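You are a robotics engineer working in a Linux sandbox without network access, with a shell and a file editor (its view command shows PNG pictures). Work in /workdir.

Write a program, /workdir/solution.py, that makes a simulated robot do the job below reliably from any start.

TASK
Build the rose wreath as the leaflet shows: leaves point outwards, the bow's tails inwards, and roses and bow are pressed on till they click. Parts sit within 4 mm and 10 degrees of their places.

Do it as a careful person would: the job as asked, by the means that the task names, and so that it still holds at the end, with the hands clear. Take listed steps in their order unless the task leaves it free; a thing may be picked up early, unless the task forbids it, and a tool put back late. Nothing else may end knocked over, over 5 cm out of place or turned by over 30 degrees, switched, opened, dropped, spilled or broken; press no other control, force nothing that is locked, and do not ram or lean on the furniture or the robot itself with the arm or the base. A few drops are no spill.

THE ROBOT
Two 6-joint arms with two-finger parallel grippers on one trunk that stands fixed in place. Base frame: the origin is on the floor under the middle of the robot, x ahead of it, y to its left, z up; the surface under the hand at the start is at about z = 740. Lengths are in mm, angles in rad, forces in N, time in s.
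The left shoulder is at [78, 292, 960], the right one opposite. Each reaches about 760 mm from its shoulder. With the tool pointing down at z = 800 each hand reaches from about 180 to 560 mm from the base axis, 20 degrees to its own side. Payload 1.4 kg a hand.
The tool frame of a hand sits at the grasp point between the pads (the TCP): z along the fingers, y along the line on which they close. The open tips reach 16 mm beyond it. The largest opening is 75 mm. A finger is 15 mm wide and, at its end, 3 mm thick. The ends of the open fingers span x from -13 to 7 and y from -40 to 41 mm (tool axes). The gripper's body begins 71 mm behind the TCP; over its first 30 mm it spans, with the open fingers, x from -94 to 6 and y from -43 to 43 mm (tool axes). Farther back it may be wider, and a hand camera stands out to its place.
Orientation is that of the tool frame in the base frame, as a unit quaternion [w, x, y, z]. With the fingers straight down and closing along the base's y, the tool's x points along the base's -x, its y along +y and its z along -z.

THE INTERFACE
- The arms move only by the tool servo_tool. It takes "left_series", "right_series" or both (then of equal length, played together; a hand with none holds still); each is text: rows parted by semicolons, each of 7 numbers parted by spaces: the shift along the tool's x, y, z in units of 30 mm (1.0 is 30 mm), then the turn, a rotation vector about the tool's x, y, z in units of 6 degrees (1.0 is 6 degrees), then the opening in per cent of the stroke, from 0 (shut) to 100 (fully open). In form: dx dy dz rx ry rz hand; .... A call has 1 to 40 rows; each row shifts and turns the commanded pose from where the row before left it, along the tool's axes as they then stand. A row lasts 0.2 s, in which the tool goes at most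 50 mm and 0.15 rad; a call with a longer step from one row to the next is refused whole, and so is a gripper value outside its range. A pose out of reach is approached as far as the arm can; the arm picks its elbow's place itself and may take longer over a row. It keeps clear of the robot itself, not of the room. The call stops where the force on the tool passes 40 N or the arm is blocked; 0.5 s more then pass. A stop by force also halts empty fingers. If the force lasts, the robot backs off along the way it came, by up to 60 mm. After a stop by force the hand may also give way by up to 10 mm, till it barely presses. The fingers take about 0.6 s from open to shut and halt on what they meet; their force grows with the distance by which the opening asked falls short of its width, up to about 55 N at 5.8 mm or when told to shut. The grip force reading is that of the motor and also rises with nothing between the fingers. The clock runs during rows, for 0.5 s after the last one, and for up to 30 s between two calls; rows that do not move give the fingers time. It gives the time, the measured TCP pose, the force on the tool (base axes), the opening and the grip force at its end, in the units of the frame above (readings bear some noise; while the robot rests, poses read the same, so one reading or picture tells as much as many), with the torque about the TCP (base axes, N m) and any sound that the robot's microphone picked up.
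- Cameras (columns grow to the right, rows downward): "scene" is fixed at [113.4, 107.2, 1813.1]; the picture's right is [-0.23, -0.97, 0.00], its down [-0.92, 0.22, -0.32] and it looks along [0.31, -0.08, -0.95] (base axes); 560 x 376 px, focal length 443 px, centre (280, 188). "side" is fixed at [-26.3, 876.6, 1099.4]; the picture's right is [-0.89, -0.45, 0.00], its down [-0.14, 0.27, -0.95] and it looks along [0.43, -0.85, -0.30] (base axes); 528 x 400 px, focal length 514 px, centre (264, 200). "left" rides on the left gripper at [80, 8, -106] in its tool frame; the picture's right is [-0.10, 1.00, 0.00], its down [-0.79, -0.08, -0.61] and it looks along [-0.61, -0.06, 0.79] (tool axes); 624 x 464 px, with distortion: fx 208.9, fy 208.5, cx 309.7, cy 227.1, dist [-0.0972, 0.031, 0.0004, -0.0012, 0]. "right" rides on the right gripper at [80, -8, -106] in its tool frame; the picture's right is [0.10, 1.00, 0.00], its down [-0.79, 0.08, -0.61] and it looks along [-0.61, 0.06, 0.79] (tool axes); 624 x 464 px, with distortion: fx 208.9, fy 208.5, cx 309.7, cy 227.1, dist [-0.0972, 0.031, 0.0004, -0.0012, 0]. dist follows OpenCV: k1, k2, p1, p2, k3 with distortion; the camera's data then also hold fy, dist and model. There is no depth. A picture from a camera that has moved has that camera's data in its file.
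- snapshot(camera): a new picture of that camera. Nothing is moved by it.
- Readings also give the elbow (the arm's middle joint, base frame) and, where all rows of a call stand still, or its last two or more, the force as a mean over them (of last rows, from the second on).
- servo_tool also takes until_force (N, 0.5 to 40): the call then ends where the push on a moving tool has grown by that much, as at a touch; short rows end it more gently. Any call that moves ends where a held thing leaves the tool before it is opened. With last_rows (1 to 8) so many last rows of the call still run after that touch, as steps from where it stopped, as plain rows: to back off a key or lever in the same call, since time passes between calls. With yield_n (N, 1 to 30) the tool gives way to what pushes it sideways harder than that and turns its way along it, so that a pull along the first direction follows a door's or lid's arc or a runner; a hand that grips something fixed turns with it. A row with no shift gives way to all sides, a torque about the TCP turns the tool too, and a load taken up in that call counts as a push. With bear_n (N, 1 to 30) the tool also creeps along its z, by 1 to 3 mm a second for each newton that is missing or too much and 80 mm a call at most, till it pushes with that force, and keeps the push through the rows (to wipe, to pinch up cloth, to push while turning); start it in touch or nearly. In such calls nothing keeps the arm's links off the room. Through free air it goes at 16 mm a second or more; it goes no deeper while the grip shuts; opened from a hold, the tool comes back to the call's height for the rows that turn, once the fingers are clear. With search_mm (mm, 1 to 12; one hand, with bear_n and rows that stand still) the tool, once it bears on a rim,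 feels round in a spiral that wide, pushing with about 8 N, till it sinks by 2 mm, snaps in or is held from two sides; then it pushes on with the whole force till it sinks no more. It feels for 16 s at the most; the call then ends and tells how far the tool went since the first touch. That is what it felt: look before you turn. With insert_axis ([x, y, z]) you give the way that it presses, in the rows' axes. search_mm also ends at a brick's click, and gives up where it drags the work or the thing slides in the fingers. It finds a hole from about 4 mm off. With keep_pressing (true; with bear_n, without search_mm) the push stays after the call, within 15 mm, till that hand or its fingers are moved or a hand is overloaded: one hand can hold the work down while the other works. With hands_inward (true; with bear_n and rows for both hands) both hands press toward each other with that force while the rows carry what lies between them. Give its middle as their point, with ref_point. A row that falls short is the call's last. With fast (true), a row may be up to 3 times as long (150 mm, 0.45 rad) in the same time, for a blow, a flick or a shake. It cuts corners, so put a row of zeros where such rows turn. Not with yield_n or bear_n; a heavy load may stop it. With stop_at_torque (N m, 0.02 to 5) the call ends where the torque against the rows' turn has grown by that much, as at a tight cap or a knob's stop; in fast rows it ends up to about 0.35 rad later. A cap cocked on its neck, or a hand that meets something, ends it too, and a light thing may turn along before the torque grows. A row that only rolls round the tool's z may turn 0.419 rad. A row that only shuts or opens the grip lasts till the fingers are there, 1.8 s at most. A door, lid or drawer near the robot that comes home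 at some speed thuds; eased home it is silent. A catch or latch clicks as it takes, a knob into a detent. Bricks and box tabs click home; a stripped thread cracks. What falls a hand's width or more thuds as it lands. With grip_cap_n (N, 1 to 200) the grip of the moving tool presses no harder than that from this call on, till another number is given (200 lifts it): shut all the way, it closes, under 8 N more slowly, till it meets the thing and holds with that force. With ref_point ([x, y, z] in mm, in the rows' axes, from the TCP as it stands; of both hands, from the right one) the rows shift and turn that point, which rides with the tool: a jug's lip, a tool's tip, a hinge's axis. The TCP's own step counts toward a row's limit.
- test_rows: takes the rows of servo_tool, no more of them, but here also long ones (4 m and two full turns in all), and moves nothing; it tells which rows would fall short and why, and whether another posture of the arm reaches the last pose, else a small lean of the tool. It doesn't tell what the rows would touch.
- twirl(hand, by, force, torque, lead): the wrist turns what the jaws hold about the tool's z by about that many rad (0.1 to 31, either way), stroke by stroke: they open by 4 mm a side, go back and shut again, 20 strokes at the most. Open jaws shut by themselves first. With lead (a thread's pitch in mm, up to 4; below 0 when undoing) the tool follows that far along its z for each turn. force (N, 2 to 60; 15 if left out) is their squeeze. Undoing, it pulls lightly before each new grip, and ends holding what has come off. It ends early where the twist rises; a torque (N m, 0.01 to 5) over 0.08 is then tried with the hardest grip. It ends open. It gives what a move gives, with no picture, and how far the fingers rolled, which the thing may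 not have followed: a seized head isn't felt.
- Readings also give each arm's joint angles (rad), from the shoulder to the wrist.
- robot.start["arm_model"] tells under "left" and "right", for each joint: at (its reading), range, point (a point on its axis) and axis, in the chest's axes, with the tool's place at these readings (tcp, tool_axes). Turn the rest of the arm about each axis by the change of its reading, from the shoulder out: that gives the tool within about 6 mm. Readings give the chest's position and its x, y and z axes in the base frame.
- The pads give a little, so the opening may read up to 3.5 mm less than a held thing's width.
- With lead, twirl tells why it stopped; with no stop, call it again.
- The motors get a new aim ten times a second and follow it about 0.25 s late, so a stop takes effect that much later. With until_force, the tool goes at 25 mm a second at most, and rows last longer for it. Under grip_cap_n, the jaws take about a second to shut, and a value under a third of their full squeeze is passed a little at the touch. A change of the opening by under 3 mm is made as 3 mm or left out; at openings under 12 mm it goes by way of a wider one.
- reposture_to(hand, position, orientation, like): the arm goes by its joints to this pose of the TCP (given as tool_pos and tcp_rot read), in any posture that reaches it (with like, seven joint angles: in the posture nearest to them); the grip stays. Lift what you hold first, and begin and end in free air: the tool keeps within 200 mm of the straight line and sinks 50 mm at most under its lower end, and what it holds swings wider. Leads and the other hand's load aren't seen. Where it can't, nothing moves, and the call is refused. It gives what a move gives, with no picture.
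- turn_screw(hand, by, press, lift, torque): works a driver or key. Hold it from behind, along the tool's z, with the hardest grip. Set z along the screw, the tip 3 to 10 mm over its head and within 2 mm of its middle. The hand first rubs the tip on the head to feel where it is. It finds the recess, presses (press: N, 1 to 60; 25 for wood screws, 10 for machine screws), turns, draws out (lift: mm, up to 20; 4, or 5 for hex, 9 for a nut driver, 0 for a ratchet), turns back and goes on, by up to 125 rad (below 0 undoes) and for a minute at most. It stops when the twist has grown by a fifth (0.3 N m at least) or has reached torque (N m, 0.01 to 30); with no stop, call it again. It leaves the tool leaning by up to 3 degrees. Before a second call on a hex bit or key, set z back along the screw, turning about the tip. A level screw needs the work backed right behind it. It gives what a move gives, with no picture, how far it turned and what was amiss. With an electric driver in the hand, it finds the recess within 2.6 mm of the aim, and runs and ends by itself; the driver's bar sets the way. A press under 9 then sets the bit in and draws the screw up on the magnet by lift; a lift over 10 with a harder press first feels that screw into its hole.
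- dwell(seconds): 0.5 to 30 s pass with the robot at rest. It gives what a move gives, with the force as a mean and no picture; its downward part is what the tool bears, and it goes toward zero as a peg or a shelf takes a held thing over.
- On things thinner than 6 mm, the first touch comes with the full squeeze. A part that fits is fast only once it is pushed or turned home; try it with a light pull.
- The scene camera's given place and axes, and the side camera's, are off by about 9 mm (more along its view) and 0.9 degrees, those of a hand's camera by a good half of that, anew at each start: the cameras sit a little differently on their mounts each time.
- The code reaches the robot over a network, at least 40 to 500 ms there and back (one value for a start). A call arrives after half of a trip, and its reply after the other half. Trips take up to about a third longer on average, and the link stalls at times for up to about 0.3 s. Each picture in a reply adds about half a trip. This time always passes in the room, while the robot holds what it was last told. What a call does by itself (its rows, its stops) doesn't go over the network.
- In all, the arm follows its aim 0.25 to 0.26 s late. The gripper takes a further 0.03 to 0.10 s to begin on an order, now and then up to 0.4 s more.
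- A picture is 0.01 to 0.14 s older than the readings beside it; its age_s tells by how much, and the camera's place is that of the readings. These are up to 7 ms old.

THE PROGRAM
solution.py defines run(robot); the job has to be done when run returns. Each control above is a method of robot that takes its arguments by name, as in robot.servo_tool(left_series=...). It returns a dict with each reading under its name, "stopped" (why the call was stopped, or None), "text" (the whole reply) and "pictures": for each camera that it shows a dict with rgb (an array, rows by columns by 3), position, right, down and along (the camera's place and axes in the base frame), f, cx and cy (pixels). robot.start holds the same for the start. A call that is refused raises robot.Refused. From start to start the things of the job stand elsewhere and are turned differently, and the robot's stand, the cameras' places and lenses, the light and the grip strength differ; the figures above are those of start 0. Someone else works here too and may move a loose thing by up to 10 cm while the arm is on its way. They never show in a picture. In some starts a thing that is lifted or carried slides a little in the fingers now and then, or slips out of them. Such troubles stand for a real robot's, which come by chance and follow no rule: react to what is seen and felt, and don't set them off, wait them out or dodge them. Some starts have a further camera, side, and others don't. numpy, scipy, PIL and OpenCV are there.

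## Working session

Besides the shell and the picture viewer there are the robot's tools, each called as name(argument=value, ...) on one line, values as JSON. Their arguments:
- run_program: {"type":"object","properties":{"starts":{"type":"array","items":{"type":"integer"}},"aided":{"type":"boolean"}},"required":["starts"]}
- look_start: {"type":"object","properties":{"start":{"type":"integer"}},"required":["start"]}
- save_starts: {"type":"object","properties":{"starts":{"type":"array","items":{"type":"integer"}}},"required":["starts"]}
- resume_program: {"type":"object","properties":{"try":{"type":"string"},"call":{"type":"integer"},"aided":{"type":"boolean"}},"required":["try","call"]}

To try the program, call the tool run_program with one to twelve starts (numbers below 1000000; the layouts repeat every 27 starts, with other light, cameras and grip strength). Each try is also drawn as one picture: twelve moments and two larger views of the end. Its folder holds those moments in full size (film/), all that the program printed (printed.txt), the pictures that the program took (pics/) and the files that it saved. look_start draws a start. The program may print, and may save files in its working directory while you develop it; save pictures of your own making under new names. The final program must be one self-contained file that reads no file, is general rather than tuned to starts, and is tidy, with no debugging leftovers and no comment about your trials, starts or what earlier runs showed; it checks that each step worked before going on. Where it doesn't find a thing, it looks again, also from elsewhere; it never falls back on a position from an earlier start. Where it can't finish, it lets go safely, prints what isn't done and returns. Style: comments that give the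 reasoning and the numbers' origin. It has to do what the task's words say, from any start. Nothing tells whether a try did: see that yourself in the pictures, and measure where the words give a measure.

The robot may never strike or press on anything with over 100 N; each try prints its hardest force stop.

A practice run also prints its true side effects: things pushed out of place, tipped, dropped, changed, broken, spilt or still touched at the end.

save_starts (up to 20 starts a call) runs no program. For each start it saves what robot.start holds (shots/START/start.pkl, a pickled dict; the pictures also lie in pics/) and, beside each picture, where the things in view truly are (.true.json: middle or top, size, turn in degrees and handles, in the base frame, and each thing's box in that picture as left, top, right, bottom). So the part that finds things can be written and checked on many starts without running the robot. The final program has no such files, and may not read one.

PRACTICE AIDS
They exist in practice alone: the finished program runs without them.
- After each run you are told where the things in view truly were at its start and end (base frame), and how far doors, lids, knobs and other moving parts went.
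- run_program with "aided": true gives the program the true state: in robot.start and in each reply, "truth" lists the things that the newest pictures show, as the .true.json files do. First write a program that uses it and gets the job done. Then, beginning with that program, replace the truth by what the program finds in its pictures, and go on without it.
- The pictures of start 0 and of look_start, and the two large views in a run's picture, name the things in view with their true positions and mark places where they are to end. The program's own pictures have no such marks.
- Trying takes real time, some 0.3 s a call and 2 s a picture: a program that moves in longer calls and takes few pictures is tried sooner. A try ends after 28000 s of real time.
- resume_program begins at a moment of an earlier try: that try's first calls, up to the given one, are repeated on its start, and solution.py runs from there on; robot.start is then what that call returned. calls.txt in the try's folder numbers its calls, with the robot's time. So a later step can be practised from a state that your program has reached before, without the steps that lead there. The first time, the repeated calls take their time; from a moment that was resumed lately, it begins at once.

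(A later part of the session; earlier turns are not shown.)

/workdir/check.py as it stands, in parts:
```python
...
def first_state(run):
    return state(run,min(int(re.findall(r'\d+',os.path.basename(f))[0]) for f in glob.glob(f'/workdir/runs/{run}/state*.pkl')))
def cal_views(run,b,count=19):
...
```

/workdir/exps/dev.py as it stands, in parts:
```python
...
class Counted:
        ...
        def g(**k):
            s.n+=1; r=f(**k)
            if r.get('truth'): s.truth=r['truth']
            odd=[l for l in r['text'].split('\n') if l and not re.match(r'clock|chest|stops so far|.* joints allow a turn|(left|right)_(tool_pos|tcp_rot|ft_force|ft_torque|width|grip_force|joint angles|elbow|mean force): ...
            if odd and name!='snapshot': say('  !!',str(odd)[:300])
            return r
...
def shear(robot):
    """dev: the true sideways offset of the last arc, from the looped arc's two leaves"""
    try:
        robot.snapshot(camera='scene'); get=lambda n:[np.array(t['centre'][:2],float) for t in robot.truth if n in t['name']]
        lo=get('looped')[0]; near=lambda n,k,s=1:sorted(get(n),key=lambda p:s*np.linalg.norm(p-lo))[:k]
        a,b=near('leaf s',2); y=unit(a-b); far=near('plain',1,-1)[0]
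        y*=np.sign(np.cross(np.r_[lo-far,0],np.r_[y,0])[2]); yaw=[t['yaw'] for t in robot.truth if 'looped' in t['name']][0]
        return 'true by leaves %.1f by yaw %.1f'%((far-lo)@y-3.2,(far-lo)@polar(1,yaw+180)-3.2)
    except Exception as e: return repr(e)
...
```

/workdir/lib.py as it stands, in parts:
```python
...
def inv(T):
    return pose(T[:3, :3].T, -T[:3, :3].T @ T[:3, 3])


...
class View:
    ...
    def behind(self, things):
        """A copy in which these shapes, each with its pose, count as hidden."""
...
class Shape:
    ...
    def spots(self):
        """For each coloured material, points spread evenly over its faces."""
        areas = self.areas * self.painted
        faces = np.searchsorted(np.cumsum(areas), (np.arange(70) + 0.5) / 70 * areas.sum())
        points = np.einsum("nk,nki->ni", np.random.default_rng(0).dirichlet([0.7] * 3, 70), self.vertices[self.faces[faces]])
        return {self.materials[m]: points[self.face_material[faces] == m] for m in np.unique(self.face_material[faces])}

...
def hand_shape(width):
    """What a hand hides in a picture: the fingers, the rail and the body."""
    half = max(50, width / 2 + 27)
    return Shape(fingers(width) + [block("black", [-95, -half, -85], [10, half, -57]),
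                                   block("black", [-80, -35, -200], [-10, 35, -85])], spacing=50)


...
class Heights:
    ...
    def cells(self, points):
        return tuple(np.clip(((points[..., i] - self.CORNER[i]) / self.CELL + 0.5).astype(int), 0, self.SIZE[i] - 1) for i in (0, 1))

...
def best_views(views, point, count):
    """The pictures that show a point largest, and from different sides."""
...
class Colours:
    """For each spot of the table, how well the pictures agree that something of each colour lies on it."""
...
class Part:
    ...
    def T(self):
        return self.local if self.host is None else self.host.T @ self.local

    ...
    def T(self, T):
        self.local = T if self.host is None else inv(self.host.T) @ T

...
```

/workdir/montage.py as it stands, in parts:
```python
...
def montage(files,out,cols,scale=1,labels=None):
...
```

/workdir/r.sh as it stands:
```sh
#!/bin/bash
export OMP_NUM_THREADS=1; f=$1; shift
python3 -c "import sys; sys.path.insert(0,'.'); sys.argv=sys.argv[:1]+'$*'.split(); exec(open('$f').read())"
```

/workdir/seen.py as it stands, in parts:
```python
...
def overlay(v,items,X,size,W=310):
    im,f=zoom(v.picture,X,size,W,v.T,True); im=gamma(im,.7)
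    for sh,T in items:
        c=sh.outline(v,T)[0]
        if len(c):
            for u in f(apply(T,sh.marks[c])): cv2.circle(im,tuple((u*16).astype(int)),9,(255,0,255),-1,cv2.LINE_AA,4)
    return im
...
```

run_program(starts=[82,86,88,94,95,96,97,98,99,100,102,105], aided=true)

```text
start 82: the program ran to its end; ended at 2301 s after 1083 calls; force stops 0; side effects: none; picture: runs/060_start82/film.png
truly, at the start (base frame, mm): looped wreath arc middle [612.0, 96.0, 751.0], turned 34.0 degrees; plain wreath arc middle [596.0, 347.0, 764.0], turned -78.0 degrees; plain wreath arc middle [488.0, 388.0, 765.0], turned -86.0 degrees; plain wreath arc middle [420.0, 384.0, 765.0], turned -86.0 degrees; leaf sprig middle [438.0, 44.0, 742.0], turned 73.0 degrees; leaf sprig middle [527.0, -210.0, 759.0], turned 0.0 degrees; leaf sprig middle [436.0, -366.0, 742.0], turned 153.0 degrees; leaf sprig middle [317.0, -127.0, 742.0], turned -65.0 degrees; leaf sprig middle [671.0, -52.0, 742.0], turned -145.0 degrees; wreath rose middle [367.0, -300.0, 770.0], turned -150.0 degrees; wreath rose middle [363.0, -38.0, 756.0], turned -156.0 degrees; wreath rose middle [453.0, -273.0, 770.0], turned 119.0 degrees; wreath rose middle [559.0, -45.0, 756.0], turned -36.0 degrees; wreath rose middle [404.0, 127.0, 756.0], turned -53.0 degrees; wreath rose middle [585.0, -111.0, 770.0], turned -91.0 degrees; satin bow middle [304.0, 393.0, 756.0], turned 152.0 degrees
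truly, at the end (base frame, mm): looped wreath arc middle [476.0, 45.0, 751.0], turned -88.0 degrees; plain wreath arc middle [389.0, 112.0, 751.0], turned 3.0 degrees; plain wreath arc middle [391.0, -27.0, 751.0], turned -177.0 degrees; plain wreath arc middle [320.0, 40.0, 751.0], turned 92.0 degrees; leaf sprig middle [485.0, 98.0, 759.0], turned 30.0 degrees; leaf sprig middle [489.0, -4.0, 759.0], turned -26.0 degrees; leaf sprig middle [281.0, 37.0, 759.0], turned -178.0 degrees; leaf sprig middle [385.0, 152.0, 759.0], turned 93.0 degrees; leaf sprig middle [394.0, -67.0, 759.0], turned -87.0 degrees; wreath rose middle [361.0, -33.0, 770.0], turned -152.0 degrees; wreath rose middle [419.0, 118.0, 770.0], turned 164.0 degrees; wreath rose middle [315.0, 70.0, 770.0], turned -56.0 degrees; wreath rose middle [317.0, 8.0, 770.0], turned -128.0 degrees; wreath rose middle [356.0, 115.0, 770.0], turned -25.0 degrees; wreath rose middle [424.0, -30.0, 770.0], turned -108.0 degrees; satin bow middle [452.0, 45.0, 769.0], turned -87.0 degrees
  return _methods._mean(a, axis=axis, dtype=dtype,
  ret = um.true_divide(
solution.py:476: RuntimeWarning: invalid value encountered in cast
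  self.tint = ((tint - np.r_[self.wood, 0].astype(np.float32)) * 4096).astype(np.int16)
Setback: the looped arc is not where it was
The wreath is built.
GOOD 2.8 mm 1 deg

start 86: the program ran to its end; ended at 2905 s after 1517 calls; force stops 0; side effects: none; picture: runs/060_start86/film.png
truly, at the start (base frame, mm): looped wreath arc middle [561.0, 70.0, 751.0], turned 78.0 degrees; plain wreath arc middle [588.0, 358.0, 758.0], turned -112.0 degrees; plain wreath arc middle [466.0, 374.0, 765.0], turned -106.0 degrees; plain wreath arc middle [400.0, 393.0, 765.0], turned -106.0 degrees; leaf sprig middle [294.0, 4.0, 742.0], turned 113.0 degrees; leaf sprig middle [477.0, -210.0, 759.0], turned 0.0 degrees; leaf sprig middle [577.0, -237.0, 742.0], turned -73.0 degrees; leaf sprig middle [558.0, -134.0, 749.0], turned 150.0 degrees; leaf sprig middle [681.0, -336.0, 742.0], turned 55.0 degrees; wreath rose middle [275.0, -107.0, 756.0], turned 115.0 degrees; wreath rose middle [327.0, -233.0, 770.0], turned 68.0 degrees; wreath rose middle [383.0, -152.0, 770.0], turned 85.0 degrees; wreath rose middle [385.0, -369.0, 756.0], turned 24.0 degrees; wreath rose middle [456.0, -369.0, 756.0], turned -30.0 degrees; wreath rose middle [394.0, -16.0, 756.0], turned 28.0 degrees; satin bow middle [395.0, 133.0, 754.0], turned 129.0 degrees
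truly, at the end (base frame, mm): looped wreath arc middle [300.0, 110.0, 751.0], turned 32.0 degrees; plain wreath arc middle [287.0, 1.0, 751.0], turned 123.0 degrees; plain wreath arc middle [383.0, -22.0, 751.0], turned -148.0 degrees; plain wreath arc middle [405.0, 73.0, 751.0], turned -57.0 degrees; leaf sprig middle [250.0, 90.0, 759.0], turned 150.0 degrees; leaf sprig middle [337.0, 145.0, 759.0], turned 94.0 degrees; leaf sprig middle [438.0, 96.0, 759.0], turned 33.0 degrees; leaf sprig middle [405.0, -55.0, 759.0], turned -58.0 degrees; leaf sprig middle [254.0, -22.0, 759.0], turned -147.0 degrees; wreath rose middle [425.0, 51.0, 770.0], turned -146.0 degrees; wreath rose middle [360.0, -41.0, 770.0], turned -71.0 degrees; wreath rose middle [267.0, 24.0, 770.0], turned 33.0 degrees; wreath rose middle [301.0, -29.0, 770.0], turned 91.0 degrees; wreath rose middle [413.0, -8.0, 770.0], turned -173.0 degrees; wreath rose middle [391.0, 103.0, 770.0], turned -146.0 degrees; satin bow middle [312.0, 88.0, 769.0], turned 32.0 degrees
  return _methods._mean(a, axis=axis, dtype=dtype,
  ret = um.true_divide(
solution.py:476: RuntimeWarning: invalid value encountered in cast
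  self.tint = ((tint - np.r_[self.wood, 0].astype(np.float32)) * 4096).astype(np.int16)
Setback: the leaf may have been moved
Setback: the leaf was not gripped well
Setback: no grasp for the leaf
Setback: the leaf was not gripped well
Setback: no grasp for the leaf
Setback: no grasp for the leaf
Setback: no place for the leaf
The wreath is built.
BAD arc2 3.7/0 z+0 (1)

start 88: the program ran to its end; ended at 3544 s after 1513 calls; force stops 0; side effects: none; picture: runs/060_start88/film.png
truly, at the start (base frame, mm): looped wreath arc middle [593.0, 39.0, 751.0], turned -86.0 degrees; plain wreath arc middle [649.0, 253.0, 762.0], turned 59.0 degrees; plain wreath arc middle [536.0, 359.0, 765.0], turned -91.0 degrees; plain wreath arc middle [468.0, 360.0, 765.0], turned -91.0 degrees; leaf sprig middle [366.0, -46.0, 742.0], turned 6.0 degrees; leaf sprig middle [529.0, -218.0, 759.0], turned 2.0 degrees; leaf sprig middle [311.0, -328.0, 742.0], turned -80.0 degrees; leaf sprig middle [631.0, -109.0, 742.0], turned -38.0 degrees; leaf sprig middle [626.0, -188.0, 742.0], turned -63.0 degrees; wreath rose middle [496.0, 2.0, 756.0], turned -16.0 degrees; wreath rose middle [592.0, -346.0, 760.0], turned -8.0 degrees; wreath rose middle [454.0, -221.0, 770.0], turned -88.0 degrees; wreath rose middle [321.0, -188.0, 756.0], turned -122.0 degrees; wreath rose middle [435.0, -390.0, 756.0], turned -102.0 degrees; wreath rose middle [418.0, 45.0, 756.0], turned -109.0 degrees; satin bow middle [323.0, 121.0, 754.0], turned 1.0 degrees
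truly, at the end (base frame, mm): looped wreath arc middle [478.0, 42.0, 751.0], turned -90.0 degrees; plain wreath arc middle [322.0, 46.0, 751.0], turned 90.0 degrees; plain wreath arc middle [394.0, 114.0, 751.0], turned -1.0 degrees; plain wreath arc middle [391.0, -25.0, 751.0], turned 180.0 degrees; leaf sprig middle [392.0, -65.0, 759.0], turned -90.0 degrees; leaf sprig middle [393.0, 153.0, 759.0], turned 89.0 degrees; leaf sprig middle [488.0, -8.0, 759.0], turned -28.0 degrees; leaf sprig middle [283.0, 45.0, 759.0], turned 180.0 degrees; leaf sprig middle [489.0, 95.0, 759.0], turned 28.0 degrees; wreath rose middle [424.0, 118.0, 770.0], turned 89.0 degrees; wreath rose middle [361.0, -29.0, 770.0], turned 25.0 degrees; wreath rose middle [318.0, 76.0, 770.0], turned 79.0 degrees; wreath rose middle [361.0, 118.0, 770.0], turned -142.0 degrees; wreath rose middle [423.0, -30.0, 770.0], turned 6.0 degrees; wreath rose middle [318.0, 14.0, 770.0], turned -100.0 degrees; satin bow middle [454.0, 44.0, 769.0], turned -90.0 degrees
  return _methods._mean(a, axis=axis, dtype=dtype,
  ret = um.true_divide(
solution.py:476: RuntimeWarning: invalid value encountered in cast
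  self.tint = ((tint - np.r_[self.wood, 0].astype(np.float32)) * 4096).astype(np.int16)
Setback: the bow may have been moved
Setback: the bow is not where it was
Setback: the looped arc was not gripped well
Setback: the leaf may have been moved
Setback: the leaf may have been moved
Setback: the white rose is not where it was
The wreath is built.
GOOD 1.8 mm 1 deg

start 94: the program ran to its end; ended at 2587 s after 1206 calls; force stops 0; side effects: none; picture: runs/060_start94/film.png
truly, at the start (base frame, mm): looped wreath arc middle [686.0, -23.0, 751.0], turned -119.0 degrees; plain wreath arc middle [670.0, 271.0, 760.0], turned -99.0 degrees; plain wreath arc middle [556.0, 251.0, 765.0], turned -85.0 degrees; plain wreath arc middle [488.0, 245.0, 765.0], turned -85.0 degrees; leaf sprig middle [395.0, -339.0, 749.0], turned -8.0 degrees; leaf sprig middle [577.0, -260.0, 759.0], turned 0.0 degrees; leaf sprig middle [631.0, -452.0, 742.0], turned 11.0 degrees; leaf sprig middle [492.0, -41.0, 742.0], turned 109.0 degrees; leaf sprig middle [573.0, -71.0, 742.0], turned -91.0 degrees; wreath rose middle [441.0, -404.0, 756.0], turned -63.0 degrees; wreath rose middle [642.0, -233.0, 770.0], turned -8.0 degrees; wreath rose middle [496.0, -216.0, 770.0], turned 52.0 degrees; wreath rose middle [513.0, -444.0, 756.0], turned -166.0 degrees; wreath rose middle [380.0, -10.0, 756.0], turned -44.0 degrees; wreath rose middle [535.0, -357.0, 770.0], turned 105.0 degrees; satin bow middle [536.0, 94.0, 754.0], turned 73.0 degrees
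truly, at the end (base frame, mm): looped wreath arc middle [525.0, -10.0, 751.0], turned -75.0 degrees; plain wreath arc middle [459.0, -99.0, 751.0], turned -164.0 degrees; plain wreath arc middle [425.0, 36.0, 751.0], turned 16.0 degrees; plain wreath arc middle [374.0, -50.0, 751.0], turned 105.0 degrees; leaf sprig middle [548.0, -55.0, 759.0], turned -13.0 degrees; leaf sprig middle [521.0, 44.0, 759.0], turned 43.0 degrees; leaf sprig middle [413.0, 74.0, 759.0], turned 106.0 degrees; leaf sprig middle [471.0, -136.0, 759.0], turned -74.0 degrees; leaf sprig middle [337.0, -61.0, 759.0], turned -165.0 degrees; wreath rose middle [431.0, -111.0, 770.0], turned 161.0 degrees; wreath rose middle [363.0, -22.0, 770.0], turned -24.0 degrees; wreath rose middle [453.0, 48.0, 770.0], turned 104.0 degrees; wreath rose middle [379.0, -82.0, 770.0], turned 75.0 degrees; wreath rose middle [393.0, 31.0, 770.0], turned 51.0 degrees; wreath rose middle [491.0, -94.0, 770.0], turned 39.0 degrees; satin bow middle [501.0, -15.0, 769.0], turned -75.0 degrees
  return _methods._mean(a, axis=axis, dtype=dtype,
  ret = um.true_divide(
solution.py:476: RuntimeWarning: invalid value encountered in cast
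  self.tint = ((tint - np.r_[self.wood, 0].astype(np.float32)) * 4096).astype(np.int16)
Setback: the bow may have been moved
Setback: the bow is not where it was
The wreath is built.
GOOD 2.8 mm 1 deg

start 95: the program ran to its end; ended at 1902 s after 955 calls; force stops 0; side effects: none; picture: runs/060_start95/film.png
truly, at the start (base frame, mm): looped wreath arc middle [600.0, 50.0, 751.0], turned -14.0 degrees; plain wreath arc middle [329.0, 196.0, 761.0], turned 76.0 degrees; plain wreath arc middle [479.0, 343.0, 765.0], turned -81.0 degrees; plain wreath arc middle [412.0, 333.0, 765.0], turned -81.0 degrees; leaf sprig middle [505.0, 148.0, 742.0], turned 1.0 degrees; leaf sprig middle [527.0, -260.0, 759.0], turned 0.0 degrees; leaf sprig middle [351.0, -426.0, 742.0], turned -139.0 degrees; leaf sprig middle [425.0, 112.0, 742.0], turned 73.0 degrees; leaf sprig middle [422.0, -31.0, 742.0], turned -176.0 degrees; wreath rose middle [303.0, 22.0, 756.0], turned 85.0 degrees; wreath rose middle [515.0, -92.0, 756.0], turned 158.0 degrees; wreath rose middle [452.0, -260.0, 770.0], turned -90.0 degrees; wreath rose middle [662.0, -128.0, 756.0], turned 48.0 degrees; wreath rose middle [441.0, -433.0, 756.0], turned -156.0 degrees; wreath rose middle [679.0, -286.0, 756.0], turned 44.0 degrees; satin bow middle [593.0, 226.0, 757.0], turned 177.0 degrees
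truly, at the end (base frame, mm): looped wreath arc middle [509.0, 105.0, 751.0], turned -91.0 degrees; plain wreath arc middle [353.0, 111.0, 751.0], turned 90.0 degrees; plain wreath arc middle [425.0, 178.0, 751.0], turned -1.0 degrees; plain wreath arc middle [421.0, 39.0, 751.0], turned 179.0 degrees; leaf sprig middle [424.0, 218.0, 759.0], turned 89.0 degrees; leaf sprig middle [519.0, 55.0, 759.0], turned -29.0 degrees; leaf sprig middle [422.0, -1.0, 759.0], turned -91.0 degrees; leaf sprig middle [314.0, 110.0, 759.0], turned 180.0 degrees; leaf sprig middle [520.0, 158.0, 759.0], turned 27.0 degrees; wreath rose middle [303.0, 22.0, 756.0], turned 85.0 degrees; wreath rose middle [349.0, 141.0, 770.0], turned -85.0 degrees; wreath rose middle [391.0, 35.0, 770.0], turned 156.0 degrees; wreath rose middle [662.0, -128.0, 756.0], turned 48.0 degrees; wreath rose middle [441.0, -433.0, 756.0], turned -156.0 degrees; wreath rose middle [679.0, -286.0, 756.0], turned 44.0 degrees; satin bow middle [593.0, 226.0, 757.0], turned 177.0 degrees
  return _methods._mean(a, axis=axis, dtype=dtype,
  ret = um.true_divide(
solution.py:476: RuntimeWarning: invalid value encountered in cast
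  self.tint = ((tint - np.r_[self.wood, 0].astype(np.float32)) * 4096).astype(np.int16)
Setback: no orange rose is found
Setback: no orange rose is found
Setback: no orange rose is found
Setback: no orange rose is found
Setback: no orange rose is found
Setback: no orange rose is found
Not done: the orange roses, the white roses, the bow.
BAD rose1 113.2/0 z+0, rose1 59.7/0 z+0, rose2 60.0/0 z+0, rose3 62.9/0 z+0, bow 161.6/92 z-12 (5)

start 96: the program ran to its end; ended at 3746 s after 1673 calls; force stops 0; side effects: none; picture: runs/060_start96/film.png
truly, at the start (base frame, mm): looped wreath arc middle [500.0, 90.0, 751.0], turned 66.0 degrees; plain wreath arc middle [313.0, 167.0, 751.0], turned -75.0 degrees; plain wreath arc middle [384.0, 347.0, 765.0], turned -95.0 degrees; plain wreath arc middle [317.0, 354.0, 765.0], turned -95.0 degrees; leaf sprig middle [576.0, -295.0, 742.0], turned -89.0 degrees; leaf sprig middle [427.0, -160.0, 759.0], turned 0.0 degrees; leaf sprig middle [396.0, 53.0, 742.0], turned 7.0 degrees; leaf sprig middle [209.0, -138.0, 742.0], turned -178.0 degrees; leaf sprig middle [563.0, -35.0, 742.0], turned 49.0 degrees; wreath rose middle [414.0, -78.0, 770.0], turned -69.0 degrees; wreath rose middle [360.0, -343.0, 756.0], turned -178.0 degrees; wreath rose middle [383.0, -217.0, 770.0], turned 82.0 degrees; wreath rose middle [257.0, -310.0, 756.0], turned 13.0 degrees; wreath rose middle [282.0, 44.0, 756.0], turned 90.0 degrees; wreath rose middle [298.0, -225.0, 770.0], turned 171.0 degrees; satin bow middle [468.0, 213.0, 762.0], turned 82.0 degrees
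truly, at the end (base frame, mm): looped wreath arc middle [428.0, 80.0, 751.0], turned -89.0 degrees; plain wreath arc middle [342.0, 150.0, 751.0], turned 1.0 degrees; plain wreath arc middle [271.0, 79.0, 751.0], turned 91.0 degrees; plain wreath arc middle [341.0, 10.0, 751.0], turned -179.0 degrees; leaf sprig middle [438.0, 30.0, 759.0], turned -27.0 degrees; leaf sprig middle [437.0, 133.0, 759.0], turned 29.0 degrees; leaf sprig middle [343.0, -29.0, 759.0], turned -89.0 degrees; leaf sprig middle [232.0, 77.0, 759.0], turned -179.0 degrees; leaf sprig middle [340.0, 189.0, 759.0], turned 91.0 degrees; wreath rose middle [372.0, 154.0, 770.0], turned -106.0 degrees; wreath rose middle [311.0, 5.0, 770.0], turned -89.0 degrees; wreath rose middle [267.0, 109.0, 770.0], turned -133.0 degrees; wreath rose middle [373.0, 7.0, 770.0], turned 118.0 degrees; wreath rose middle [268.0, 46.0, 770.0], turned 156.0 degrees; wreath rose middle [310.0, 153.0, 770.0], turned -117.0 degrees; satin bow middle [403.0, 81.0, 769.0], turned -90.0 degrees
  return _methods._mean(a, axis=axis, dtype=dtype,
  ret = um.true_divide(
solution.py:476: RuntimeWarning: invalid value encountered in cast
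  self.tint = ((tint - np.r_[self.wood, 0].astype(np.float32)) * 4096).astype(np.int16)
Setback: the plain arc may have been moved
Setback: the plain arc is not where it was
Setback: no free way for the left arm
Setback: the leaf was not gripped well
Setback: the leaf may have been moved
Setback: the leaf was not gripped well
Setback: the leaf was not gripped well
Setback: the leaf may have been moved
Setback: the leaf may have been moved
Setback: the leaf may have been moved
Setback: no grasp for the leaf
Setback: no grasp for the leaf
Setback: the white rose may have been moved
Setback: no grasp for the leaf
Setback: no grasp for the leaf
Setback: no grasp for the leaf
Setback: no grasp for the leaf
Setback: no grasp for the leaf
Setback: no grasp for the leaf
The wreath is built.
GOOD 1.5 mm 1 deg

start 97: the program ran to its end; ended at 2182 s after 1149 calls; force stops 0; side effects: none; picture: runs/060_start97/film.png
truly, at the start (base frame, mm): looped wreath arc middle [574.0, 35.0, 751.0], turned -72.0 degrees; plain wreath arc middle [544.0, 355.0, 765.0], turned 71.0 degrees; plain wreath arc middle [451.0, 309.0, 765.0], turned -111.0 degrees; plain wreath arc middle [387.0, 333.0, 765.0], turned -111.0 degrees; leaf sprig middle [521.0, -394.0, 742.0], turned -163.0 degrees; leaf sprig middle [477.0, -210.0, 759.0], turned 0.0 degrees; leaf sprig middle [391.0, -434.0, 742.0], turned 175.0 degrees; leaf sprig middle [562.0, -104.0, 745.0], turned 129.0 degrees; leaf sprig middle [348.0, 0.0, 742.0], turned -107.0 degrees; wreath rose middle [264.0, 109.0, 756.0], turned 19.0 degrees; wreath rose middle [463.0, -70.0, 756.0], turned -53.0 degrees; wreath rose middle [393.0, -230.0, 770.0], turned 1.0 degrees; wreath rose middle [530.0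, -271.0, 770.0], turned -18.0 degrees; wreath rose middle [281.0, -207.0, 757.0], turned -141.0 degrees; wreath rose middle [321.0, -72.0, 756.0], turned 173.0 degrees; satin bow middle [254.0, 325.0, 755.0], turned -106.0 degrees
truly, at the end (base frame, mm): looped wreath arc middle [428.0, 56.0, 751.0], turned -88.0 degrees; plain wreath arc middle [340.0, 123.0, 751.0], turned 3.0 degrees; plain wreath arc middle [272.0, 51.0, 751.0], turned 93.0 degrees; plain wreath arc middle [343.0, -16.0, 751.0], turned -177.0 degrees; leaf sprig middle [347.0, -56.0, 759.0], turned -87.0 degrees; leaf sprig middle [440.0, 7.0, 759.0], turned -26.0 degrees; leaf sprig middle [233.0, 48.0, 759.0], turned -177.0 degrees; leaf sprig middle [336.0, 162.0, 759.0], turned 93.0 degrees; leaf sprig middle [436.0, 109.0, 759.0], turned 30.0 degrees; wreath rose middle [314.0, -22.0, 770.0], turned 43.0 degrees; wreath rose middle [370.0, 129.0, 770.0], turned 15.0 degrees; wreath rose middle [266.0, 81.0, 770.0], turned -21.0 degrees; wreath rose middle [376.0, -19.0, 770.0], turned -109.0 degrees; wreath rose middle [270.0, 18.0, 770.0], turned -149.0 degrees; wreath rose middle [307.0, 125.0, 770.0], turned 19.0 degrees; satin bow middle [403.0, 56.0, 769.0], turned -88.0 degrees
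  return _methods._mean(a, axis=axis, dtype=dtype,
  ret = um.true_divide(
solution.py:476: RuntimeWarning: invalid value encountered in cast
  self.tint = ((tint - np.r_[self.wood, 0].astype(np.float32)) * 4096).astype(np.int16)
Setback: the left arm fell short
The wreath is built.
GOOD 2.8 mm 1 deg

start 98: the program ran to its end; ended at 2010 s after 1074 calls; force stops 0; side effects: none; picture: runs/060_start98/film.png
truly, at the start (base frame, mm): looped wreath arc middle [582.0, 224.0, 751.0], turned -177.0 degrees; plain wreath arc middle [577.0, 547.0, 765.0], turned 108.0 degrees; plain wreath arc middle [461.0, 487.0, 765.0], turned -100.0 degrees; plain wreath arc middle [364.0, 453.0, 765.0], turned -104.0 degrees; leaf sprig middle [450.0, 92.0, 742.0], turned 75.0 degrees; leaf sprig middle [477.0, -110.0, 759.0], turned 0.0 degrees; leaf sprig middle [508.0, -321.0, 742.0], turned -33.0 degrees; leaf sprig middle [369.0, 152.0, 742.0], turned 126.0 degrees; leaf sprig middle [605.0, 74.0, 742.0], turned -118.0 degrees; wreath rose middle [284.0, 148.0, 756.0], turned -8.0 degrees; wreath rose middle [512.0, 3.0, 770.0], turned -152.0 degrees; wreath rose middle [394.0, -94.0, 770.0], turned -23.0 degrees; wreath rose middle [544.0, -245.0, 757.0], turned -102.0 degrees; wreath rose middle [388.0, -202.0, 770.0], turned -122.0 degrees; wreath rose middle [319.0, -173.0, 770.0], turned -89.0 degrees; satin bow middle [366.0, 259.0, 754.0], turned 174.0 degrees
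truly, at the end (base frame, mm): looped wreath arc middle [434.0, 119.0, 751.0], turned -95.0 degrees; plain wreath arc middle [341.0, 57.0, 751.0], turned 175.0 degrees; plain wreath arc middle [356.0, 196.0, 751.0], turned -5.0 degrees; plain wreath arc middle [279.0, 134.0, 751.0], turned 85.0 degrees; leaf sprig middle [439.0, 68.0, 759.0], turned -33.0 degrees; leaf sprig middle [448.0, 170.0, 759.0], turned 23.0 degrees; leaf sprig middle [358.0, 236.0, 759.0], turned 85.0 degrees; leaf sprig middle [240.0, 136.0, 759.0], turned 175.0 degrees; leaf sprig middle [338.0, 18.0, 759.0], turned -95.0 degrees; wreath rose middle [310.0, 56.0, 770.0], turned 139.0 degrees; wreath rose middle [386.0, 198.0, 770.0], turned -125.0 degrees; wreath rose middle [278.0, 164.0, 770.0], turned 151.0 degrees; wreath rose middle [373.0, 51.0, 770.0], turned 160.0 degrees; wreath rose middle [272.0, 102.0, 770.0], turned 69.0 degrees; wreath rose middle [323.0, 203.0, 770.0], turned 70.0 degrees; satin bow middle [409.0, 122.0, 769.0], turned -95.0 degrees
  return _methods._mean(a, axis=axis, dtype=dtype,
  ret = um.true_divide(
solution.py:476: RuntimeWarning: invalid value encountered in cast
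  self.tint = ((tint - np.r_[self.wood, 0].astype(np.float32)) * 4096).astype(np.int16)
Setback: the plain arc may have been moved
Setback: the plain arc is not where it was
The wreath is built.
GOOD 2.0 mm 0 deg

start 99: the program ran to its end; ended at 2496 s after 1312 calls; force stops 0; side effects: none; picture: runs/060_start99/film.png
truly, at the start (base frame, mm): looped wreath arc middle [579.0, 57.0, 751.0], turned 150.0 degrees; plain wreath arc middle [619.0, 422.0, 762.0], turned 117.0 degrees; plain wreath arc middle [509.0, 401.0, 765.0], turned -75.0 degrees; plain wreath arc middle [443.0, 384.0, 765.0], turned -75.0 degrees; leaf sprig middle [304.0, -292.0, 742.0], turned 59.0 degrees; leaf sprig middle [527.0, -210.0, 759.0], turned 0.0 degrees; leaf sprig middle [309.0, -130.0, 742.0], turned -89.0 degrees; leaf sprig middle [638.0, -54.0, 742.0], turned -2.0 degrees; leaf sprig middle [342.0, -27.0, 742.0], turned 105.0 degrees; wreath rose middle [464.0, -67.0, 756.0], turned -174.0 degrees; wreath rose middle [502.0, -137.0, 770.0], turned -123.0 degrees; wreath rose middle [438.0, -154.0, 770.0], turned -178.0 degrees; wreath rose middle [578.0, -354.0, 756.0], turned 50.0 degrees; wreath rose middle [459.0, -314.0, 770.0], turned 172.0 degrees; wreath rose middle [628.0, -274.0, 757.0], turned -106.0 degrees; satin bow middle [343.0, 391.0, 768.0], turned -31.0 degrees
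truly, at the end (base frame, mm): looped wreath arc middle [314.0, 60.0, 751.0], turned 75.0 degrees; plain wreath arc middle [378.0, -29.0, 751.0], turned 166.0 degrees; plain wreath arc middle [416.0, 105.0, 751.0], turned -14.0 degrees; plain wreath arc middle [465.0, 20.0, 751.0], turned -105.0 degrees; leaf sprig middle [317.0, 111.0, 759.0], turned 137.0 degrees; leaf sprig middle [503.0, 11.0, 759.0], turned -15.0 degrees; leaf sprig middle [370.0, -68.0, 759.0], turned -104.0 degrees; leaf sprig middle [424.0, 143.0, 759.0], turned 76.0 degrees; leaf sprig middle [291.0, 12.0, 759.0], turned -167.0 degrees; wreath rose middle [348.0, -26.0, 770.0], turned 20.0 degrees; wreath rose middle [461.0, -10.0, 770.0], turned 149.0 degrees; wreath rose middle [446.0, 102.0, 770.0], turned -152.0 degrees; wreath rose middle [409.0, -41.0, 770.0], turned 110.0 degrees; wreath rose middle [385.0, 117.0, 770.0], turned 83.0 degrees; wreath rose middle [477.0, 50.0, 770.0], turned -26.0 degrees; satin bow middle [337.0, 52.0, 769.0], turned 75.0 degrees
  return _methods._mean(a, axis=axis, dtype=dtype,
  ret = um.true_divide(
solution.py:476: RuntimeWarning: invalid value encountered in cast
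  self.tint = ((tint - np.r_[self.wood, 0].astype(np.float32)) * 4096).astype(np.int16)
Setback: stopped in row 5 (right hand): the held thing left the tool; the commanded pose is now the measured one
Setback: the leaf may have been moved
The wreath is built.
BAD arc2 3.7/0 z+0 (1)

start 100: the program ran to its end; ended at 2357 s after 1196 calls; force stops 0; side effects: none; picture: runs/060_start100/film.png
truly, at the start (base frame, mm): looped wreath arc middle [586.0, -6.0, 751.0], turned -99.0 degrees; plain wreath arc middle [584.0, 383.0, 762.0], turned 87.0 degrees; plain wreath arc middle [476.0, 337.0, 765.0], turned -88.0 degrees; plain wreath arc middle [408.0, 335.0, 765.0], turned -88.0 degrees; leaf sprig middle [537.0, 135.0, 742.0], turned 4.0 degrees; leaf sprig middle [477.0, -260.0, 759.0], turned 0.0 degrees; leaf sprig middle [412.0, -462.0, 742.0], turned -172.0 degrees; leaf sprig middle [649.0, -361.0, 742.0], turned -91.0 degrees; leaf sprig middle [545.0, -436.0, 742.0], turned 137.0 degrees; wreath rose middle [628.0, -162.0, 756.0], turned -115.0 degrees; wreath rose middle [276.0, -309.0, 756.0], turned -153.0 degrees; wreath rose middle [402.0, -260.0, 770.0], turned -90.0 degrees; wreath rose middle [375.0, 46.0, 756.0], turned -178.0 degrees; wreath rose middle [393.0, -112.0, 756.0], turned 45.0 degrees; wreath rose middle [323.0, -76.0, 756.0], turned -174.0 degrees; satin bow middle [294.0, 408.0, 757.0], turned 67.0 degrees
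truly, at the end (base frame, mm): looped wreath arc middle [442.0, -8.0, 751.0], turned -94.0 degrees; plain wreath arc middle [361.0, 67.0, 751.0], turned -3.0 degrees; plain wreath arc middle [350.0, -72.0, 751.0], turned 177.0 degrees; plain wreath arc middle [286.0, 2.0, 751.0], turned 86.0 degrees; leaf sprig middle [362.0, 107.0, 759.0], turned 87.0 degrees; leaf sprig middle [449.0, -58.0, 759.0], turned -32.0 degrees; leaf sprig middle [246.0, 4.0, 759.0], turned 176.0 degrees; leaf sprig middle [455.0, 44.0, 759.0], turned 24.0 degrees; leaf sprig middle [349.0, -111.0, 759.0], turned -93.0 degrees; wreath rose middle [391.0, 70.0, 770.0], turned -37.0 degrees; wreath rose middle [320.0, -74.0, 770.0], turned -115.0 degrees; wreath rose middle [284.0, 33.0, 770.0], turned 78.0 degrees; wreath rose middle [382.0, -77.0, 770.0], turned 79.0 degrees; wreath rose middle [280.0, -30.0, 770.0], turned 86.0 degrees; wreath rose middle [329.0, 73.0, 770.0], turned 71.0 degrees; satin bow middle [417.0, -5.0, 769.0], turned -93.0 degrees
  return _methods._mean(a, axis=axis, dtype=dtype,
  ret = um.true_divide(
solution.py:476: RuntimeWarning: invalid value encountered in cast
  self.tint = ((tint - np.r_[self.wood, 0].astype(np.float32)) * 4096).astype(np.int16)
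Setback: the leaf is not where it was
Setback: the leaf may have been moved
The wreath is built.
BAD arc2 4.1/0 z+0 (1)

start 102: the program ran to its end; ended at 2384 s after 1281 calls; force stops 0; side effects: none; picture: runs/060_start102/film.png
truly, at the start (base frame, mm): looped wreath arc middle [588.0, 218.0, 751.0], turned 136.0 degrees; plain wreath arc middle [633.0, 443.0, 760.0], turned 46.0 degrees; plain wreath arc middle [495.0, 484.0, 765.0], turned -81.0 degrees; plain wreath arc middle [428.0, 473.0, 765.0], turned -81.0 degrees; leaf sprig middle [386.0, 68.0, 742.0], turned -34.0 degrees; leaf sprig middle [527.0, -110.0, 759.0], turned 0.0 degrees; leaf sprig middle [549.0, -246.0, 750.0], turned 29.0 degrees; leaf sprig middle [570.0, 79.0, 742.0], turned -131.0 degrees; leaf sprig middle [499.0, -307.0, 742.0], turned 136.0 degrees; wreath rose middle [621.0, -290.0, 756.0], turned 99.0 degrees; wreath rose middle [358.0, -293.0, 756.0], turned -26.0 degrees; wreath rose middle [452.0, -110.0, 770.0], turned -90.0 degrees; wreath rose middle [462.0, 88.0, 756.0], turned -89.0 degrees; wreath rose middle [655.0, 71.0, 756.0], turned -115.0 degrees; wreath rose middle [302.0, -138.0, 756.0], turned 125.0 degrees; satin bow middle [398.0, 323.0, 754.0], turned 56.0 degrees
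truly, at the end (base frame, mm): looped wreath arc middle [344.0, 186.0, 751.0], turned 35.0 degrees; plain wreath arc middle [450.0, 153.0, 751.0], turned -56.0 degrees; plain wreath arc middle [333.0, 76.0, 751.0], turned 124.0 degrees; plain wreath arc middle [429.0, 57.0, 751.0], turned -145.0 degrees; leaf sprig middle [482.0, 176.0, 759.0], turned 34.0 degrees; leaf sprig middle [453.0, 25.0, 759.0], turned -55.0 degrees; leaf sprig middle [379.0, 223.0, 759.0], turned 97.0 degrees; leaf sprig middle [295.0, 164.0, 759.0], turned 153.0 degrees; leaf sprig middle [302.0, 53.0, 759.0], turned -146.0 degrees; wreath rose middle [313.0, 99.0, 770.0], turned -14.0 degrees; wreath rose middle [470.0, 131.0, 770.0], turned 131.0 degrees; wreath rose middle [407.0, 36.0, 770.0], turned -61.0 degrees; wreath rose middle [458.0, 72.0, 770.0], turned -101.0 degrees; wreath rose middle [435.0, 183.0, 770.0], turned -116.0 degrees; wreath rose middle [348.0, 47.0, 770.0], turned 146.0 degrees; satin bow middle [357.0, 165.0, 769.0], turned 35.0 degrees
  return _methods._mean(a, axis=axis, dtype=dtype,
  ret = um.true_divide(
solution.py:476: RuntimeWarning: invalid value encountered in cast
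  self.tint = ((tint - np.r_[self.wood, 0].astype(np.float32)) * 4096).astype(np.int16)
Setback: stopped in row 6 (left hand): the held thing left the tool; the commanded pose is now the measured one
Setback: the leaf may have been moved
Setback: the orange rose was not gripped well
The wreath is built.
GOOD 2.4 mm 1 deg

start 105: the program ran to its end; ended at 2304 s after 1220 calls; force stops 0; side effects: none; picture: runs/060_start105/film.png
truly, at the start (base frame, mm): looped wreath arc middle [556.0, 111.0, 751.0], turned -110.0 degrees; plain wreath arc middle [365.0, 225.0, 751.0], turned 23.0 degrees; plain wreath arc middle [489.0, 468.0, 765.0], turned -83.0 degrees; plain wreath arc middle [421.0, 460.0, 765.0], turned -83.0 degrees; leaf sprig middle [307.0, 136.0, 742.0], turned 10.0 degrees; leaf sprig middle [477.0, -110.0, 759.0], turned 0.0 degrees; leaf sprig middle [355.0, -320.0, 742.0], turned 168.0 degrees; leaf sprig middle [403.0, -245.0, 750.0], turned 39.0 degrees; leaf sprig middle [532.0, -153.0, 759.0], turned 0.0 degrees; wreath rose middle [449.0, 76.0, 756.0], turned 29.0 degrees; wreath rose middle [609.0, -205.0, 756.0], turned 45.0 degrees; wreath rose middle [402.0, -110.0, 770.0], turned -90.0 degrees; wreath rose middle [282.0, -97.0, 758.0], turned 154.0 degrees; wreath rose middle [504.0, 240.0, 756.0], turned 38.0 degrees; wreath rose middle [484.0, -296.0, 756.0], turned 47.0 degrees; satin bow middle [317.0, 509.0, 767.0], turned 52.0 degrees
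truly, at the end (base frame, mm): looped wreath arc middle [306.0, 204.0, 751.0], turned 28.0 degrees; plain wreath arc middle [376.0, 63.0, 751.0], turned -153.0 degrees; plain wreath arc middle [283.0, 96.0, 751.0], turned 117.0 degrees; plain wreath arc middle [408.0, 157.0, 751.0], turned -63.0 degrees; leaf sprig middle [346.0, 236.0, 759.0], turned 90.0 degrees; leaf sprig middle [248.0, 77.0, 759.0], turned -153.0 degrees; leaf sprig middle [394.0, 29.0, 759.0], turned -63.0 degrees; leaf sprig middle [443.0, 176.0, 759.0], turned 27.0 degrees; leaf sprig middle [255.0, 188.0, 759.0], turned 146.0 degrees; wreath rose middle [425.0, 133.0, 770.0], turned -100.0 degrees; wreath rose middle [351.0, 46.0, 770.0], turned 156.0 degrees; wreath rose middle [265.0, 121.0, 770.0], turned 85.0 degrees; wreath rose middle [407.0, 74.0, 770.0], turned -2.0 degrees; wreath rose middle [294.0, 65.0, 770.0], turned 94.0 degrees; wreath rose middle [397.0, 188.0, 770.0], turned -77.0 degrees; satin bow middle [316.0, 181.0, 769.0], turned 28.0 degrees
  return _methods._mean(a, axis=axis, dtype=dtype,
  ret = um.true_divide(
solution.py:476: RuntimeWarning: invalid value encountered in cast
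  self.tint = ((tint - np.r_[self.wood, 0].astype(np.float32)) * 4096).astype(np.int16)
The wreath is built.
GOOD 1.5 mm 1 deg
```

```bash
cd /workdir; grep -n "View(" src/*.py | cut -c1-170; for r in runs/060_*; do echo "$(basename $r): $(grep -E 'ASIDE|slid' $r/log.txt | sed -E 's/ +/ /g; s/true by leaves/L/; s/by yaw/Y/' | cut -c1-60 | tr '\n' ';')"; done; head -30 runs/060_start95/log.txt | cut -c1-120
```

```text
src/e_calib.py:75:        bare = [View(view.picture, arm.eye) for view in views]
src/h_bench.py:36:        self.tints = {name: (View(robot.start["pictures"][name]).wood,) for name in ("scene", "left", "right")}
src/h_bench.py:143:        view = View(picture, arm.camera(arm.q, arm.slack)[0], *self.tints[arm.side])
src/h_bench.py:157:        return View(self.robot.snapshot(camera="scene")["pictures"]["scene"], self.scene_pose, *self.tints["scene"])
060_start100: 1194 ASIDE -2.2 L -2.4 Y -4.1;
060_start102: 1196 ASIDE 0.1 L -0.8 Y -1.0;1215 slid -3.129036823965225 41.7 [-0.4 -2.7 -0. ];1238 ASIDE -2.2 L -2.5 Y -2.7;1254 slid 2.2047691833250216 41.9 [0.9 2.7 0.1];1279 ASIDE 1.1 L 1.4 Y 1.2;
060_start105: 1137 ASIDE -0.0 L -1.8 Y -2.0;1157 slid -2.9611099090049318 41.7 [ 0.4 -2.7 0.4];1182 ASIDE -3.0 L -4.7 Y -4.2;1195 slid 2.951735991981189 41.7 [ 0.1 2.5 -0. ];1218 ASIDE 0.2 L 0.7 Y 1.2;
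060_start82: 1044 ASIDE -1.1 L -1.1 Y -1.8;1054 slid -1.8654291728676606 41.6 [-0. -1.4 -0. ];1081 ASIDE -1.6 L -2.1 Y -2.8;
060_start86: 1428 ASIDE 0.0 L 0.2 Y -0.6;1443 slid -3.0114843805350264 41.4 [-0.3 -2.7 -0.4];1471 ASIDE -2.3 L -4.2 Y -5.0;1489 slid 2.250078928631724 41.4 [-0.6 2.2 0. ];1515 ASIDE -1.8 L -2.8 Y -3.6;
060_start88: 1428 ASIDE -0.2 L -0.7 Y -1.9;1441 slid -2.77145504217491 41.3 [-0.2 -2.3 -0.4];1471 ASIDE -2.4 L -2.7 Y -3.9;1485 slid 2.3709534665900684 41.5 [-0.5 2.1 -0.1];1511 ASIDE 0.6 L -0.7 Y 0.8;
060_start94: 1172 ASIDE -0.2 L -0.4 Y -1.1;1179 slid -2.818195298117246 41.8 [-0. -2.3 0. ];1204 ASIDE -1.5 L -2.1 Y -2.8;
060_start95: 
060_start96: 1632 ASIDE 0.5 L 0.3 Y 1.5;1646 slid -3.5164079621220847 41.8 [-0.4 -2.3 0.3];1671 ASIDE -1.0 L -2.7 Y -1.5;
060_start97: 1106 ASIDE -1.2 L 0.3 Y -1.8;1121 slid -1.8401763945496337 41.4 [ 0.4 -2.2 0.1];1147 ASIDE -1.3 L -2.1 Y -2.8;
060_start98: 1072 ASIDE -2.0 L -1.9 Y -1.8;
060_start99: 1222 ASIDE -0.0 L -1.9 Y 0.1;1243 slid -2.951781825092753 41.6 [-0.3 -3.1 0.5];1269 ASIDE -3.7 L -5.7 Y -6.1;1284 slid 3.6964333607288555 41.7 [-0. 3.9 0.6];1310 ASIDE -0.8 L -2.9 Y -3.6;
  39   find plain [480. 340.] heat 0.77 quality 0.91  [(0.91, 'p', 1), (0.91, 'p', 1)]
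  39   find plain [415. 335.] heat 0.71 quality 0.91  [(0.91, 'p', 0), (0.91, 'p', 0)]
  39   find looped [610.  20.] heat 0.69 quality 0.74  [(0.74, 'p', 0), (0.74, 'p', 0)]
  39   find plain [325. 200.] heat 0.64 quality 0.86  [(0.64, 'p', 11), (0.85, 'p', 20), (0.86, 'p', 20)]
  39   find bow [590. 205.] heat 0.88 quality 0.75  [(0.75, 'b', 4), (0.73, 'b', 4), (0.35, 'b', 45), (0.61, 'b', 5), (0
  39   find orange [ 510. -105.] heat 0.86 quality 0.82  [(0.82, 'o', 2), (0.47, 'o', 34), (0.54, 'o', 170), (0.44, 'o',
  39   find orange [ 445. -275.] heat 0.82 quality 0.84  [(0.84, 'o', 1), (0.59, 'o', 21), (0.54, 'o', 152), (0.41, 'o',
  39   find white [ 660. -145.] heat 0.70 quality 0.63  [(0.62, 'w', 7), (0.45, 'w', 46), (0.5, 'w', 89), (0.45, 'w', 15
  39   find white [ 430. -450.] heat 0.69 quality 0.69  [(0.69, 'w', 4), (0.44, 'w', 144), (0.42, 'w', 42), (0.4, 'w', 1
  39   find white [ 660. -300.] heat 0.66 quality 0.82  [(0.82, 'w', 178), (0.63, 'w', 143), (0.53, 'w', 100), (0.47, 'w
  39   find white [720. -15.] heat 0.23 quality 0.30  [(0.15, 'w', 122), (0.15, 'w', 77), (0.23, 'w', 8), (0.3, 'w', 164
  39   find white [ 730. -125.] heat 0.22 quality 0.18  [(0.09, 'w', 93), (0.09, 'w', 60), (0.07, 'w', 145), (0.16, 'w',
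  39   find white [ 735. -200.] heat 0.22 quality 0.19  [(0.19, 'w', 16), (0.07, 'w', 99), (0.09, 'w', 128), (0.09, 'w',
  39   find white [710.  90.] heat 0.21 quality 0.00  [(0.0, 'w', 142), (0.0, 'w', 52), (0.0, 'w', 14), (0.0, 'w', 81), 
  39   find white [ 685. -150.] heat 0.20 quality 0.62  [(0.62, 'w', 6), (0.45, 'w', 35), (0.5, 'w', 91), (0.39, 'w', 16
  39   find leaf [ 515. -275.] heat 0.79 quality 0.87  [(0.87, 'l', 3), (0.43, 'l', 51), (0.49, 'l', 161), (0.53, 'l', 2
  39   find leaf [410. -45.] heat 0.75 quality 0.87  [(0.87, 'l', 33), (0.68, 'l', 162), (0.37, 'l', 58), (0.32, 'l', 12
  39   find leaf [505. 135.] heat 0.68 quality 0.74  [(0.74, 'l', 35), (0.43, 'l', 162), (0.33, 'l', 120), (0.37, 'l', 7
  39   find leaf [420. 105.] heat 0.67 quality 0.86  [(0.86, 'l', 34), (0.67, 'l', 158), (0.39, 'l', 63), (0.63, 'l', 17
  39   find leaf [ 340. -440.] heat 0.65 quality 0.80  [(0.8, 'l', 34), (0.59, 'l', 169), (0.35, 'l', 129), (0.47, 'l', 
  54   find white [ 660. -145.] heat 0.10 quality 0.83 close [(0.83, 'w', 2), (0.51, 'w', 166), (0.59, 'w', 33), (0.37, 
  99 missing ['orange']
  99 --- cpu 64 real 438 mem 220
  99 FETCH plain [326.8 187.  761.3] tilt 20
 105   plan 5.6 left grip 0 cost 0.6 lean 24 room 0.41 at [326.2 188.1 761.4]
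 108     before [ 0.6 -0.8  0.5] [419.] [520.] 0.83
 112     width 33.3 34.6 [ 0.9 -1.5  0.4] [-0.6  0.  -0.8]
 114     held 0 [-0.2  0.7  0.5  0.2 -0.1  1.1] [418.] [510.]
 114 --- cpu 69 real 467 mem 278
 114   BRING 4.8 seat None [361.6 -85.1 762.5] lean 7 room 0.22
```

```bash
cd /workdir; sed -n 70,100p src/e_calib.py; cat > tmp/t.py <<'E'
from check import *
run='060_start95'
b = first_state(run); bench=b.bench; g=bench.ground
xs=np.arange(150,400.); print([xs[g.table[g.cells(np.c_[xs,0*xs+y])].argmax()] for y in (300,0,-300)])
views=cal_views(run,b)
views=[views[0]]+[v.behind([(hand_shape(75),v.T@inv(v.arm.eye))]) for v in views[1:]]
c=Colours(views,g); i=np.unravel_index(np.linalg.norm(c.spots-[300,10],axis=2).argmin(),c.spots.shape[:2])
print((c.maps[i[0]-6:i[0]+7,i[1]-6:i[1]+7,2]*9).round().astype(int))
ims=[overlay(v,[],np.array([298,10,755.]),150,230) for v in best_views(views,np.array([298,10,755.]),6)]
print(np.array([v.T[:3,3] for v in best_views(views,np.array([298,10,755.]),6)]).round())
montage(ims,'tmp/g.png',6)
E
./r.sh tmp/t.py
```

```text
            if guess.share > 0.35 and guess.met[0] > 60:
                self.add(view, board, guess.T, H)

    def measure_fingers(self, arm, views):
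        """Where the camera sits on the hand, from the outline of the open fingers."""
        bare = [View(view.picture, arm.eye) for view in views]
        guess = Guess(Shape(fingers(views[0].width)), np.eye(4), loose(4, 0.008), bare, arm.eye[:3, 3], lambda points: points[:, 2] > -48)
        H = fit([guess], (12, 8, 5, 3, 2, 2))
        if guess.share > 0.5:
            weight = H @ np.linalg.inv(np.eye(6) + loose(0.15, 0.001) @ H)
            self.seats.append((self.arms.index(arm), inv(guess.T) @ arm.eye, weight))

    def solve(self, rounds=2):
        """Robust least squares over both arms' errors and the boards' places."""
        usual = np.r_[Arm.USUAL, Arm.USUAL, self.first.ravel()]
        spread = np.r_[Arm.SPREAD, Arm.SPREAD, [20, 20, 0.05] * 2]
        for _ in range(rounds):
            x = np.r_[self.arms[0].errors, self.arms[1].errors, self.boards.ravel()]
            H, g = np.diag(spread ** -2.0), (usual - x) / spread ** 2
            self.misses = []  #DEV
            for number, q, slack, board, seen, weight in self.sights:
                camera, moves = self.arms[number].camera(q, slack)
                T = lying(self.boards[board])
                miss = twist(camera @ seen, T, camera[:3, 3])
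                J = np.zeros((6, len(x)))
                J[:, 30 * number:30 * number + 30] = moves
                J[:, 60 + 3 * board:63 + 3 * board] = -freedoms(T, camera[:3, 3])[:, [0, 1, 5]]
                self.misses.append(miss @ weight @ miss)  #DEV
                weight = weight / (1 + miss @ weight @ miss / 12)
                H, g = H + J.T @ weight @ J, g + J.T @ weight @ miss
            for number, eye, weight in self.seats:
[np.float64(279.0), np.float64(279.0), np.float64(269.0)]
[[0 0 0 0 0 0 0 0 0 0 0 0 0]
 [0 0 0 0 0 0 0 0 0 0 0 0 0]
 [0 0 0 0 0 0 0 0 0 0 0 0 0]
 [0 0 0 0 0 0 0 0 0 0 0 0 0]
 [0 0 0 0 0 0 0 0 0 0 0 0 0]
 [2 4 0 0 0 0 0 0 0 0 0 0 0]
 [1 2 0 0 0 0 0 0 0 0 0 0 1]
 [0 0 0 0 0 0 0 0 0 0 0 0 0]
 [0 0 0 0 0 0 0 0 0 0 0 0 0]
 [0 0 0 0 0 0 0 0 0 0 0 0 0]
 [0 0 0 0 0 1 0 0 0 0 0 0 0]
 [0 0 0 0 0 0 0 0 0 0 0 0 0]
 [0 0 0 0 0 0 0 0 0 0 0 0 0]]
[[ 422.  181.  986.]
 [ 450. -155.  993.]
 [ 186. -225. 1787.]]
```

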